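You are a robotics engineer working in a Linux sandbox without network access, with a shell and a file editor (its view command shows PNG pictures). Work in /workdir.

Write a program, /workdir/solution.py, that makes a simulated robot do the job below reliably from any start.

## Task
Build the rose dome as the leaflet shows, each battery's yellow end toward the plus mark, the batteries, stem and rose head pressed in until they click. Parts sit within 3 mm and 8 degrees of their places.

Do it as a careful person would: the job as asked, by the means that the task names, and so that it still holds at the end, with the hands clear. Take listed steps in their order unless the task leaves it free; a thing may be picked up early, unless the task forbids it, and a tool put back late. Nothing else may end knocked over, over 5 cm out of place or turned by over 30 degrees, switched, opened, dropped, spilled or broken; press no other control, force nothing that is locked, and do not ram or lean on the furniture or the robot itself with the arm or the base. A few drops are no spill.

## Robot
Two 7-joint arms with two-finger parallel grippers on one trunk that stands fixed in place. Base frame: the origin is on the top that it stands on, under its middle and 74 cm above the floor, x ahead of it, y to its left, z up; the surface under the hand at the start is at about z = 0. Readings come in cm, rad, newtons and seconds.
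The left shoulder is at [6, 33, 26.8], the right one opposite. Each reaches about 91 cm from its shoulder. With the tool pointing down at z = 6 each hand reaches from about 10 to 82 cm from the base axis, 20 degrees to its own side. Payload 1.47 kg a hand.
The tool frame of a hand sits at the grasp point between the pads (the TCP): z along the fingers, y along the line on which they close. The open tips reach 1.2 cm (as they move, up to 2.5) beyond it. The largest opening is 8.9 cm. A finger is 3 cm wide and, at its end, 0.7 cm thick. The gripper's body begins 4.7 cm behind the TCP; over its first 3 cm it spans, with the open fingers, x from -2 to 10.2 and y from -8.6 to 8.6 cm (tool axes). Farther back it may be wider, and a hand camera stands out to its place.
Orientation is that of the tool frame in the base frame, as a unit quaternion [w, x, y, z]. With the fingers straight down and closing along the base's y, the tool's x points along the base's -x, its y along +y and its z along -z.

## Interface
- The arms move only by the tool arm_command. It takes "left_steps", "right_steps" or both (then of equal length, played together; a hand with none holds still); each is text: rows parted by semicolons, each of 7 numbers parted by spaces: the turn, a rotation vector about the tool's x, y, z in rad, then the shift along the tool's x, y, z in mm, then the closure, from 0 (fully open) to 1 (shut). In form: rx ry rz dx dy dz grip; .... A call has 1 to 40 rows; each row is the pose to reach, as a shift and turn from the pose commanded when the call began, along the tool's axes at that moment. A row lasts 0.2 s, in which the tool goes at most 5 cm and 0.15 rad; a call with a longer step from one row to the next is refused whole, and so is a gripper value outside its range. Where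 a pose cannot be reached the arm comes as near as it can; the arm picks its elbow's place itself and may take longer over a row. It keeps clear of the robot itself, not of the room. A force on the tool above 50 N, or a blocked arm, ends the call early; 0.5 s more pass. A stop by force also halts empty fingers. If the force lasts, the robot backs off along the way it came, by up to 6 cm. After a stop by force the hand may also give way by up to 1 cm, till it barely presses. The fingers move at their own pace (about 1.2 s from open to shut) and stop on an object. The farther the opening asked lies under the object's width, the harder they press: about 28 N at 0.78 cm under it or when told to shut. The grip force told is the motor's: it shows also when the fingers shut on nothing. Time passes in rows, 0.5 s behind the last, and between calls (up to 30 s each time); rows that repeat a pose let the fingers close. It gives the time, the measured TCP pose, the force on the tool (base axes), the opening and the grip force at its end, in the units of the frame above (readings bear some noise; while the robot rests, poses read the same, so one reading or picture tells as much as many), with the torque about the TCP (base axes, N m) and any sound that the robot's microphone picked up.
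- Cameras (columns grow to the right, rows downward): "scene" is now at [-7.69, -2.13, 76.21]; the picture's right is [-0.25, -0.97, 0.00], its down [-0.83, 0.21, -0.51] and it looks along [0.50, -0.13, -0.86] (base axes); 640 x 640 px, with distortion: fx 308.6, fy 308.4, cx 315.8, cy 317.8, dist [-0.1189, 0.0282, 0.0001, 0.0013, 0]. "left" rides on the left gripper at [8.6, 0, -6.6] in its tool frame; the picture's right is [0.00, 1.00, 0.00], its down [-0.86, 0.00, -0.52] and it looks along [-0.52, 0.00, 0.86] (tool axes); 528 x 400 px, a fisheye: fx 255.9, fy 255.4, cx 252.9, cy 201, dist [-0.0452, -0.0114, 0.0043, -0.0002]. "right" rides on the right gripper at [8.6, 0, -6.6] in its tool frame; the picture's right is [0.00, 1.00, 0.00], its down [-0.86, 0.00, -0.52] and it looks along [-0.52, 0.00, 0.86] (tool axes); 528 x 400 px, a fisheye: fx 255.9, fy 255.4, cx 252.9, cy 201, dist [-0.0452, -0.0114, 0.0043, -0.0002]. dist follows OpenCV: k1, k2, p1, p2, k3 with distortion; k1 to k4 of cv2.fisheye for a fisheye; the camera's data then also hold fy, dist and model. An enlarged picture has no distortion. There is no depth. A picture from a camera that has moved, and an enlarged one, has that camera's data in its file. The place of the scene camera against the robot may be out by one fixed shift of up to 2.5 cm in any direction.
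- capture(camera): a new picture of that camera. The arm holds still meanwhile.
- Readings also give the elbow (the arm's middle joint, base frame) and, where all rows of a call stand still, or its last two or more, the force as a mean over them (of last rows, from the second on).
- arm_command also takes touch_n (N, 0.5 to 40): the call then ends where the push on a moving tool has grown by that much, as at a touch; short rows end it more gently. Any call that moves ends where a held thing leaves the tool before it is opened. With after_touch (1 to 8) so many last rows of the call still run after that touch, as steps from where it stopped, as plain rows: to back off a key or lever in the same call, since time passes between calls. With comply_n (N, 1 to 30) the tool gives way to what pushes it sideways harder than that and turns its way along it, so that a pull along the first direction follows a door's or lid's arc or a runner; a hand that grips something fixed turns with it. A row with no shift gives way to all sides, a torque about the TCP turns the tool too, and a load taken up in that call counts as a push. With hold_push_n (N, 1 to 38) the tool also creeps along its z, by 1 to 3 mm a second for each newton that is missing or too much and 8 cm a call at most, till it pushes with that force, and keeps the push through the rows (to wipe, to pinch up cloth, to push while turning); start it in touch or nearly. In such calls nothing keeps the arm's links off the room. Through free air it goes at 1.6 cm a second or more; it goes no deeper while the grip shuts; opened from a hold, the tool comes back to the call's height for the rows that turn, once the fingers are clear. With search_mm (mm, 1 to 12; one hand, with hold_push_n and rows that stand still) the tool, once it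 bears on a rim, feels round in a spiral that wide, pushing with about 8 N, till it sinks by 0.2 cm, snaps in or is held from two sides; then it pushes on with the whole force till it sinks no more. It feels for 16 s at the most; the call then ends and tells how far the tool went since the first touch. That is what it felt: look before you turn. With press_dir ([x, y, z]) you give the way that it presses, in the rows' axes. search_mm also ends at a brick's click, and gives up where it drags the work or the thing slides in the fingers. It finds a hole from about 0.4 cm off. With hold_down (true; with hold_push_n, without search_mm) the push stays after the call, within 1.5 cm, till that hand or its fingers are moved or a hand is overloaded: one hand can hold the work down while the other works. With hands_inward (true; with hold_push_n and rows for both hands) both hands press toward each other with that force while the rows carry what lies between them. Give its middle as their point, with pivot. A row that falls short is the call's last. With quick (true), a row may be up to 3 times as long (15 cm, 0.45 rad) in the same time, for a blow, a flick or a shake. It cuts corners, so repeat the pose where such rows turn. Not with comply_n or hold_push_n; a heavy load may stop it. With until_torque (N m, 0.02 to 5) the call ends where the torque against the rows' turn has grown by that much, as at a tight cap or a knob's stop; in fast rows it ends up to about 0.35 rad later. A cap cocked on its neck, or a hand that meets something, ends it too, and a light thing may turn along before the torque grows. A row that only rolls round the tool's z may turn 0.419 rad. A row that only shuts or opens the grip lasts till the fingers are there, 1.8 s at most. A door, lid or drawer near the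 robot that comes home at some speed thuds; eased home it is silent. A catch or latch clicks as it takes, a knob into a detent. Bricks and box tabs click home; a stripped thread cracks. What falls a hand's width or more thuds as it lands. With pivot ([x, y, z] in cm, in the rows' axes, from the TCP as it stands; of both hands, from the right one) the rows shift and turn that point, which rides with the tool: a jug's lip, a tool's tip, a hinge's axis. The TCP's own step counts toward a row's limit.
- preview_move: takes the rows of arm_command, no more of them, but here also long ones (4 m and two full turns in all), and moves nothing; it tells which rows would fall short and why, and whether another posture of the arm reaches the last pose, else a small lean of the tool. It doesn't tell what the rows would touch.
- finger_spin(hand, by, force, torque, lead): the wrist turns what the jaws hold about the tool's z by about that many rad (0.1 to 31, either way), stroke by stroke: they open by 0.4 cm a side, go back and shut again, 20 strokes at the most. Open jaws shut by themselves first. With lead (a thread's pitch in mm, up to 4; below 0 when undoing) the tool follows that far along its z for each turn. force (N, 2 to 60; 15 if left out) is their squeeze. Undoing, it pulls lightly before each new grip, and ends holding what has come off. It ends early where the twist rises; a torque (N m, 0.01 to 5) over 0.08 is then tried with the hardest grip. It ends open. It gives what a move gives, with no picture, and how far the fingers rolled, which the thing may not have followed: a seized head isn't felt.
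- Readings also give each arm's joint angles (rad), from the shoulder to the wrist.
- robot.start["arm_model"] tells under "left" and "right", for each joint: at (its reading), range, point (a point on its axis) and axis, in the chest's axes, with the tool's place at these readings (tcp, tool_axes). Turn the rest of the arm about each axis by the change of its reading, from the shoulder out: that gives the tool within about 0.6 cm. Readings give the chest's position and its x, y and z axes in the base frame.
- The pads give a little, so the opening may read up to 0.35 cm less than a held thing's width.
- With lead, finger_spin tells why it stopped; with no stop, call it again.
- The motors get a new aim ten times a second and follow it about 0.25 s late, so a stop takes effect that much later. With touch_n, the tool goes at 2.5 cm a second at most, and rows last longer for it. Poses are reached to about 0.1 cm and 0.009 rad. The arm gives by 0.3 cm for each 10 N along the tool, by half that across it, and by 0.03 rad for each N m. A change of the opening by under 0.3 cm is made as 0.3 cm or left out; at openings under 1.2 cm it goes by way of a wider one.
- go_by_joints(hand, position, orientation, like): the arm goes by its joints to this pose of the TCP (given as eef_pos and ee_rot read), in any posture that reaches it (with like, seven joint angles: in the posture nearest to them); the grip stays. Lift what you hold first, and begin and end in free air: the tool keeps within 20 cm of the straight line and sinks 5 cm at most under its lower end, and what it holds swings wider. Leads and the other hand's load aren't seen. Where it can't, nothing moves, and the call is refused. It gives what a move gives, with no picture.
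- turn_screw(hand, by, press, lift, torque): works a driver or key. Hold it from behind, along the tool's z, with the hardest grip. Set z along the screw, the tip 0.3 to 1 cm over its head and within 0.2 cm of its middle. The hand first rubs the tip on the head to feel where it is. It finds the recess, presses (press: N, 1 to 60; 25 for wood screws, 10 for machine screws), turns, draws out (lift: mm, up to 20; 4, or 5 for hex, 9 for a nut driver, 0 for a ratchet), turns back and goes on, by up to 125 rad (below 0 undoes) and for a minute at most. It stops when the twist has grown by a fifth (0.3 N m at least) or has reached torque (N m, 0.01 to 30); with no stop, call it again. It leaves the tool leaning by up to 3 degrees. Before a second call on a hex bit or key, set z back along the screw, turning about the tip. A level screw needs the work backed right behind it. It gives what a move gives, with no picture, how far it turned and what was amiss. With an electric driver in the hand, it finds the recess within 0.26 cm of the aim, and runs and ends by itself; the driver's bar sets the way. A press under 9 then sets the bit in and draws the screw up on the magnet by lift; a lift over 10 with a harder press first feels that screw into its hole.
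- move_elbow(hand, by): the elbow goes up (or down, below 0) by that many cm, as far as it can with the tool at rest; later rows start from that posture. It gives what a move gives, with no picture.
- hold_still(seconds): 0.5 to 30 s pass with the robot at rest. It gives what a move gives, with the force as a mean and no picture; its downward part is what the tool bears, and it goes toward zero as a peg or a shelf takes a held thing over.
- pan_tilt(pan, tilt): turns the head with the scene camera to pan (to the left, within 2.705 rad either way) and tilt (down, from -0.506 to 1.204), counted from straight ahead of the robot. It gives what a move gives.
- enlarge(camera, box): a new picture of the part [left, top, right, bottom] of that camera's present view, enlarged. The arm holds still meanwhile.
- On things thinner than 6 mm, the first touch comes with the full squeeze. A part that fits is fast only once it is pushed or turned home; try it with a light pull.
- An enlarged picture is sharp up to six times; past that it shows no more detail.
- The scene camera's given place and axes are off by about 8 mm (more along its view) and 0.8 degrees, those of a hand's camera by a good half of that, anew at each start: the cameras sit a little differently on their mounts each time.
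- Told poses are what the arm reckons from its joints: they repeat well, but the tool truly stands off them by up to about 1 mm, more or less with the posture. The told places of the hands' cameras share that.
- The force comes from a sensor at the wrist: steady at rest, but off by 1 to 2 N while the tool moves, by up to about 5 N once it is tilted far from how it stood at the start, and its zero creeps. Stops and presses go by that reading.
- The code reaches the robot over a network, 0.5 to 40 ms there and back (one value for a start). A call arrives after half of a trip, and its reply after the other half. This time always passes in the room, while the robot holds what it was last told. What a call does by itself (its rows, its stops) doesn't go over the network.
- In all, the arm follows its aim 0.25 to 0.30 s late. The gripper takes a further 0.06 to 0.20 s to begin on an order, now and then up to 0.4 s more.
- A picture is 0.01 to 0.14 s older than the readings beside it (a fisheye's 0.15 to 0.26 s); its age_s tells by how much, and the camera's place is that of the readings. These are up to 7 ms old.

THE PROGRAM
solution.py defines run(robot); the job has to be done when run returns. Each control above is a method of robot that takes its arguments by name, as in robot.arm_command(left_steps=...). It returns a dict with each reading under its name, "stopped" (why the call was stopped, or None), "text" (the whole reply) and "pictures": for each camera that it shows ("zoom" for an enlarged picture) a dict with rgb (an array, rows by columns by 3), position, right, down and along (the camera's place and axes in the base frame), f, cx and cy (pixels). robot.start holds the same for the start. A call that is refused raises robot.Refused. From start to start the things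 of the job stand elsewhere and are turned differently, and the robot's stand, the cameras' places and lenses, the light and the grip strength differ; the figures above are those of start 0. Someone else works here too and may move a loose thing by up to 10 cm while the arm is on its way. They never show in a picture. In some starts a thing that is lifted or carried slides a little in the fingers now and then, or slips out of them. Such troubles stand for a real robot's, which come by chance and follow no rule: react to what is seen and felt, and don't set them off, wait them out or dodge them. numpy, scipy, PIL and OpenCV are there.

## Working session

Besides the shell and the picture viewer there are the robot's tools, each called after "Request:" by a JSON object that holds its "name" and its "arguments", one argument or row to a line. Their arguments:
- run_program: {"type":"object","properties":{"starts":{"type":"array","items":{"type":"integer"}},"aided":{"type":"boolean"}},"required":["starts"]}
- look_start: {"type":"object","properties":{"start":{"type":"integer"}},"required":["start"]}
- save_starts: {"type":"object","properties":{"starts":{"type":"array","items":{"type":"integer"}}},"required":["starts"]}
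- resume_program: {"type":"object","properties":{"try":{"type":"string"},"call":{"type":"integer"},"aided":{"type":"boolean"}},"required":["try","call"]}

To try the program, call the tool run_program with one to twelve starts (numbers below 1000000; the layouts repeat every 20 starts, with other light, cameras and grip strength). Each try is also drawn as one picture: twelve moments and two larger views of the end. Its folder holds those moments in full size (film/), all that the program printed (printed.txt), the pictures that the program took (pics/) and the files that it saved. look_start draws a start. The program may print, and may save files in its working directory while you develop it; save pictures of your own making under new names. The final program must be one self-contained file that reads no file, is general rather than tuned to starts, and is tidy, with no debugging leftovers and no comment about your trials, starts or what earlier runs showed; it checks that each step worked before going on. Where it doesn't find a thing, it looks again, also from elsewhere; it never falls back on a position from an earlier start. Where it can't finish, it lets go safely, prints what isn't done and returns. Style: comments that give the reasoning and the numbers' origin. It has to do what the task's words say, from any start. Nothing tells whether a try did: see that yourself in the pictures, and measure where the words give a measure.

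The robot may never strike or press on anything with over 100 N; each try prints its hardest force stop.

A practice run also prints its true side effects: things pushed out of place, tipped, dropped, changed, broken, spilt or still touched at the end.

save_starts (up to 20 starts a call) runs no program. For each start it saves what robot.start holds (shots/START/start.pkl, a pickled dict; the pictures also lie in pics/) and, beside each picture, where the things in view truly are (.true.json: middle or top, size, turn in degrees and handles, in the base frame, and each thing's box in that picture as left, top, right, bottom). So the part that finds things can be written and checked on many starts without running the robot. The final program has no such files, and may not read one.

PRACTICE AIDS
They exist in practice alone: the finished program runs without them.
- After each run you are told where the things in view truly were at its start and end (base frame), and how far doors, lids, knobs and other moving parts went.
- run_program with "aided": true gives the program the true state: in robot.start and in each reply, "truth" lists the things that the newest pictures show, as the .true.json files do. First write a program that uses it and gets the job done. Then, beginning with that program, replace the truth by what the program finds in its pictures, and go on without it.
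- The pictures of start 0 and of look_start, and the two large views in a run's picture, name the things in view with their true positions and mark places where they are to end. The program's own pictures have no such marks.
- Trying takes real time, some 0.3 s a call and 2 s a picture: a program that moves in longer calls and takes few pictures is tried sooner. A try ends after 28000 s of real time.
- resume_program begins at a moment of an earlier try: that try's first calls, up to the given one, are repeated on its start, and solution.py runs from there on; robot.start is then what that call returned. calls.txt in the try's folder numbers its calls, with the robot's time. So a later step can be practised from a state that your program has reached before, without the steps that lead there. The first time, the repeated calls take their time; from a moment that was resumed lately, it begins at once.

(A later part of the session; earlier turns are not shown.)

```bash
cd /workdir; cmp solution.py final_061.py && echo same; python3 - <<'EOF'
import numpy as np
# true end poses as told: base(x,y,yaw), then (x,y,yaw) of cover, ring, pair, trio, star, dome, bow, stem, rose, battery yaws
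D={221:[(33.3,2.6,-170),(33.3,2.6),(33.4,2.6,145),(33.3,2.5,-170),(32.7,2.4,-170),(33.5,2.7,45),(33.3,2.5),(33.4,2.5,10),(33.3,2.6),(33.3,2.7),(-170,-170)],
222:[(20.3,-7.9,-91),(20.3,-7.9),(20.4,-8,-91),(20.3,-8,-92),(20.3,-8.5,-91),(20.5,-7.8,53),(20.4,-7.9),(20.5,-7.8,-91),(20.3,-7.9),(20.2,-7.8),(-92,-91)],
224:[(21.8,-12.1,-96),(21.8,-12.1),(21.8,-12.1,39),(21.8,-12.1,84),(22.4,-11.9,23),(21.7,-12.2,-169),(21.9,-12),(21.8,-12,86),(21.8,-12.1),(21.9,-12),(-96,-96)],
230:[(37.1,13.5,-106),(37.1,13.5),(37.1,13.5,-106),(37.2,13.6,-106),(37,12.9,-106),(37.1,13.6,109),(37.2,13.6),(37.3,13.6,74),(37.1,13.5),(37.2,13.6),(-106,-106)],
235:[(34.5,5.3,-87),(34.5,5.3),(34.5,5.2,-42),(34.5,5.3,-87),(35.1,5.6,32),(34.7,5.2,-16),(34.4,5.3),(34.5,5.3,-86),(34.5,5.3),(34.5,5.4),(-87,-87)],
236:[(27.8,-3.2,148),(27.8,-3.2),(27.8,-3.1,58),(27.8,-3.2,148),(27.3,-2.8,147),(28,-3.2,2),(27.7,-3.2),(27.6,-3.2,150),(27.8,-3.2),(27.9,-3.2),(148,148)],
237:[(35.3,-11.9,-99),(35.3,-11.9),(35.2,-11.9,-144),(35.3,-12,-99),(34.9,-11.6,140),(35.3,-11.7,117),(35.3,-12),(35.3,-12,81),(35.3,-11.9),(35.2,-11.8),(-99,-99)],
239:[(35.6,13,-91),(35.7,13),(35.7,13,-1),(35.6,13,90),(35.1,13.3,150),(35.8,13,-20),(35.5,12.9),(35.6,12.9,88),(35.6,13),(35.6,13.1),(-90,-91)],
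243:[(42.5,1.7,40),(42.5,1.7),(42.6,1.7,-50),(42.5,1.7,40),(42.9,2,39),(42.4,1.7,-176),(42.4,1.8),(42.5,1.8,41),(42.5,1.7),(42.5,1.8),(40,40)],
247:[(35.3,-5.9,-105),(35.3,-5.9),(35.3,-5.9,-105),(35.4,-5.9,-106),(35.8,-5.8,15),(35.3,-5.7,110),(35.3,-6),(35.2,-6.1,-105),(35.3,-5.9),(35.2,-5.8),(-105,-105)],
251:[(36.3,-1.8,-91),(36.4,-1.8),(36.4,-1.7,134),(36.3,-1.8,88),(36.9,-1.5,28),(36.2,-1.8,-163),(36.3,-1.8),(36.3,-1.8,-91),(36.3,-1.8),(36.4,-1.8),(-92,-91)],
254:[(15,10,17),(15.1,10),(15.1,10,106),(15,9.9,-165),(15.6,10.1,16),(14.9,10,161),(15.1,9.9),(15.2,9.9,16),(15,10),(15,10.1),(17,17)]}
per=[0,45,180,120,72,0,180,0,0]; off=[0,0,0,.55,.15,0,0,0,0]
for s,(b,*P,bat) in D.items():
    d=[];a=[abs(y-b[2]) for y in bat]
    for p,m,o in zip(P,per,off):
        c=np.array(p[:2])-(o*np.array([np.cos(np.radians(p[2])),np.sin(np.radians(p[2]))]) if o else 0)
        d.append(np.hypot(*(c-b[:2])))
        if m: a.append(abs((p[2]-b[2]+m/2)%m-m/2))
    print(s,'worst offset %.2f cm, worst turn %d deg'%(max(d),max(a)))
EOF
ls runs/061_start222/film
```

```text
same
221 worst offset 0.14 cm, worst turn 1 deg
222 worst offset 0.22 cm, worst turn 1 deg
224 worst offset 0.14 cm, worst turn 2 deg
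230 worst offset 0.22 cm, worst turn 1 deg
235 worst offset 0.13 cm, worst turn 1 deg
236 worst offset 0.20 cm, worst turn 2 deg
237 worst offset 0.14 cm, worst turn 1 deg
239 worst offset 0.14 cm, worst turn 1 deg
243 worst offset 0.14 cm, worst turn 1 deg
247 worst offset 0.22 cm, worst turn 1 deg
251 worst offset 0.14 cm, worst turn 1 deg
254 worst offset 0.22 cm, worst turn 2 deg
00_0s.png
01_39s.png
02_69s.png
03_111s.png
04_158s.png
05_197s.png
06_272s.png
07_345s.png
08_479s.png
09_658s.png
10_732s.png
11_845s.png
```

View /workdir/runs/061_start222/film.png

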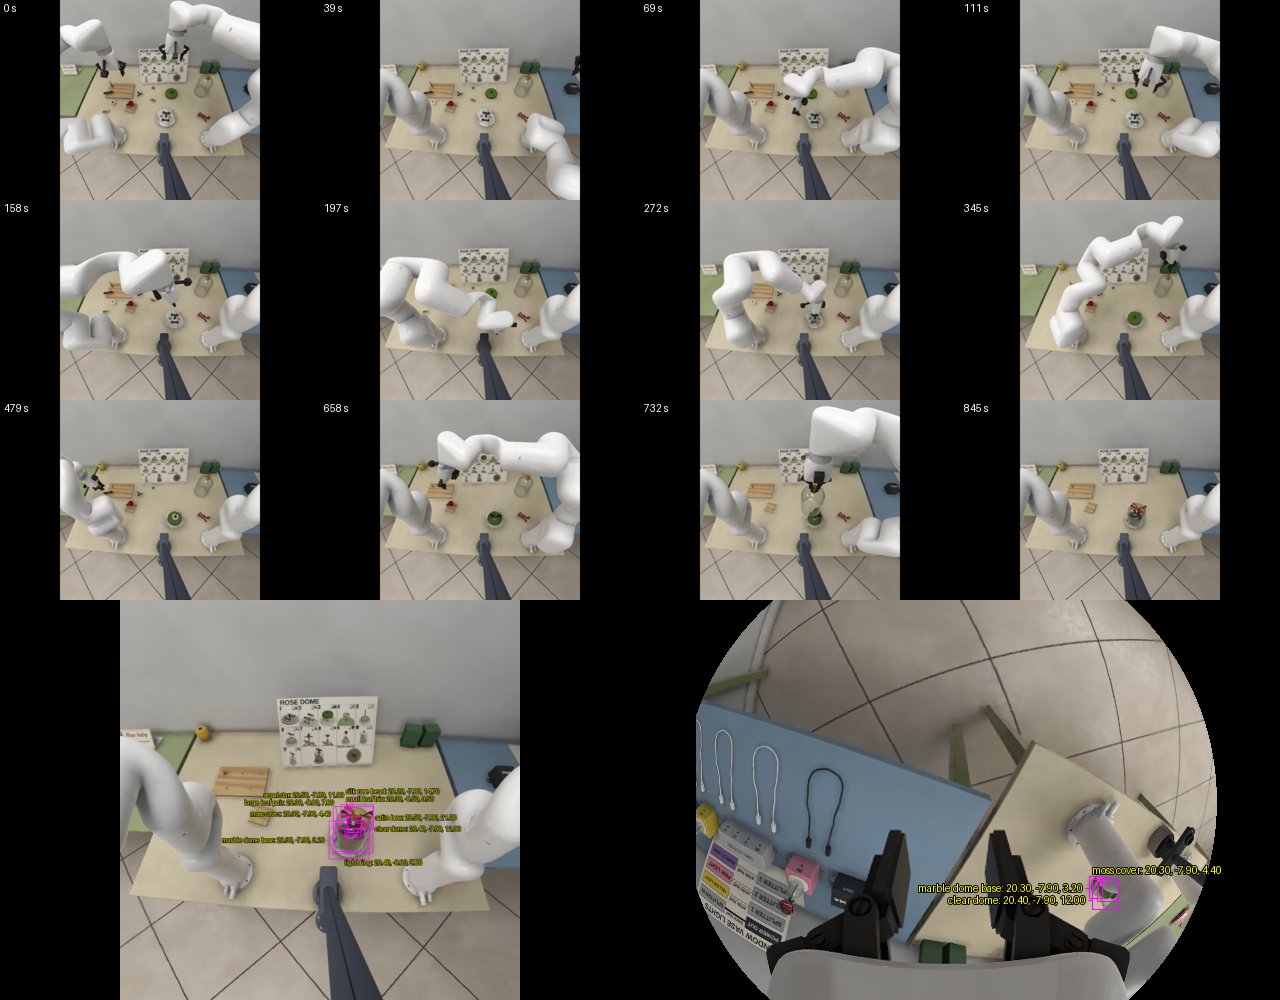

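```bash
cd /workdir && cmp solution.py final_061.py && echo identical && python3 -c "import ast;ast.parse(open('solution.py').read());print('parses')" && wc -l solution.py && grep -nE "^(import|from) " solution.py; echo '--- file access / aids / leftovers:'; grep -nE "open\(|pickle|imread|imwrite|np\.load|np\.save|truth|DEBUG|TODO" solution.py; echo '--- prints:'; grep -n "print(" solution.py; ls -dt */ | head
```

```text
identical
parses
2636 solution.py
12:from copy import copy
13:from functools import cached_property, partial
14:from itertools import islice, product
16:import cv2
17:import numpy as np
18:from scipy import ndimage
19:from scipy.sparse.csgraph import dijkstra
20:from scipy.spatial.transform import Rotation
--- file access / aids / leftovers:
--- prints:
2109:                    print(f"{part.name}: {trouble}")
2625:                print(f"While standing back: {trouble}.")
2633:        print(f"Stopped: {trouble}.")
2636:    print(f"Not built in: {', '.join(undone)}." if undone else "The rose dome is built.")
runs/
dev_bak_061/
dev_bak_056/
dev_bak_054/
dev_bak_053/
dev/
dev_bak_052/
dev_bak_050/
dev_bak_049/
dev_bak_048/
```

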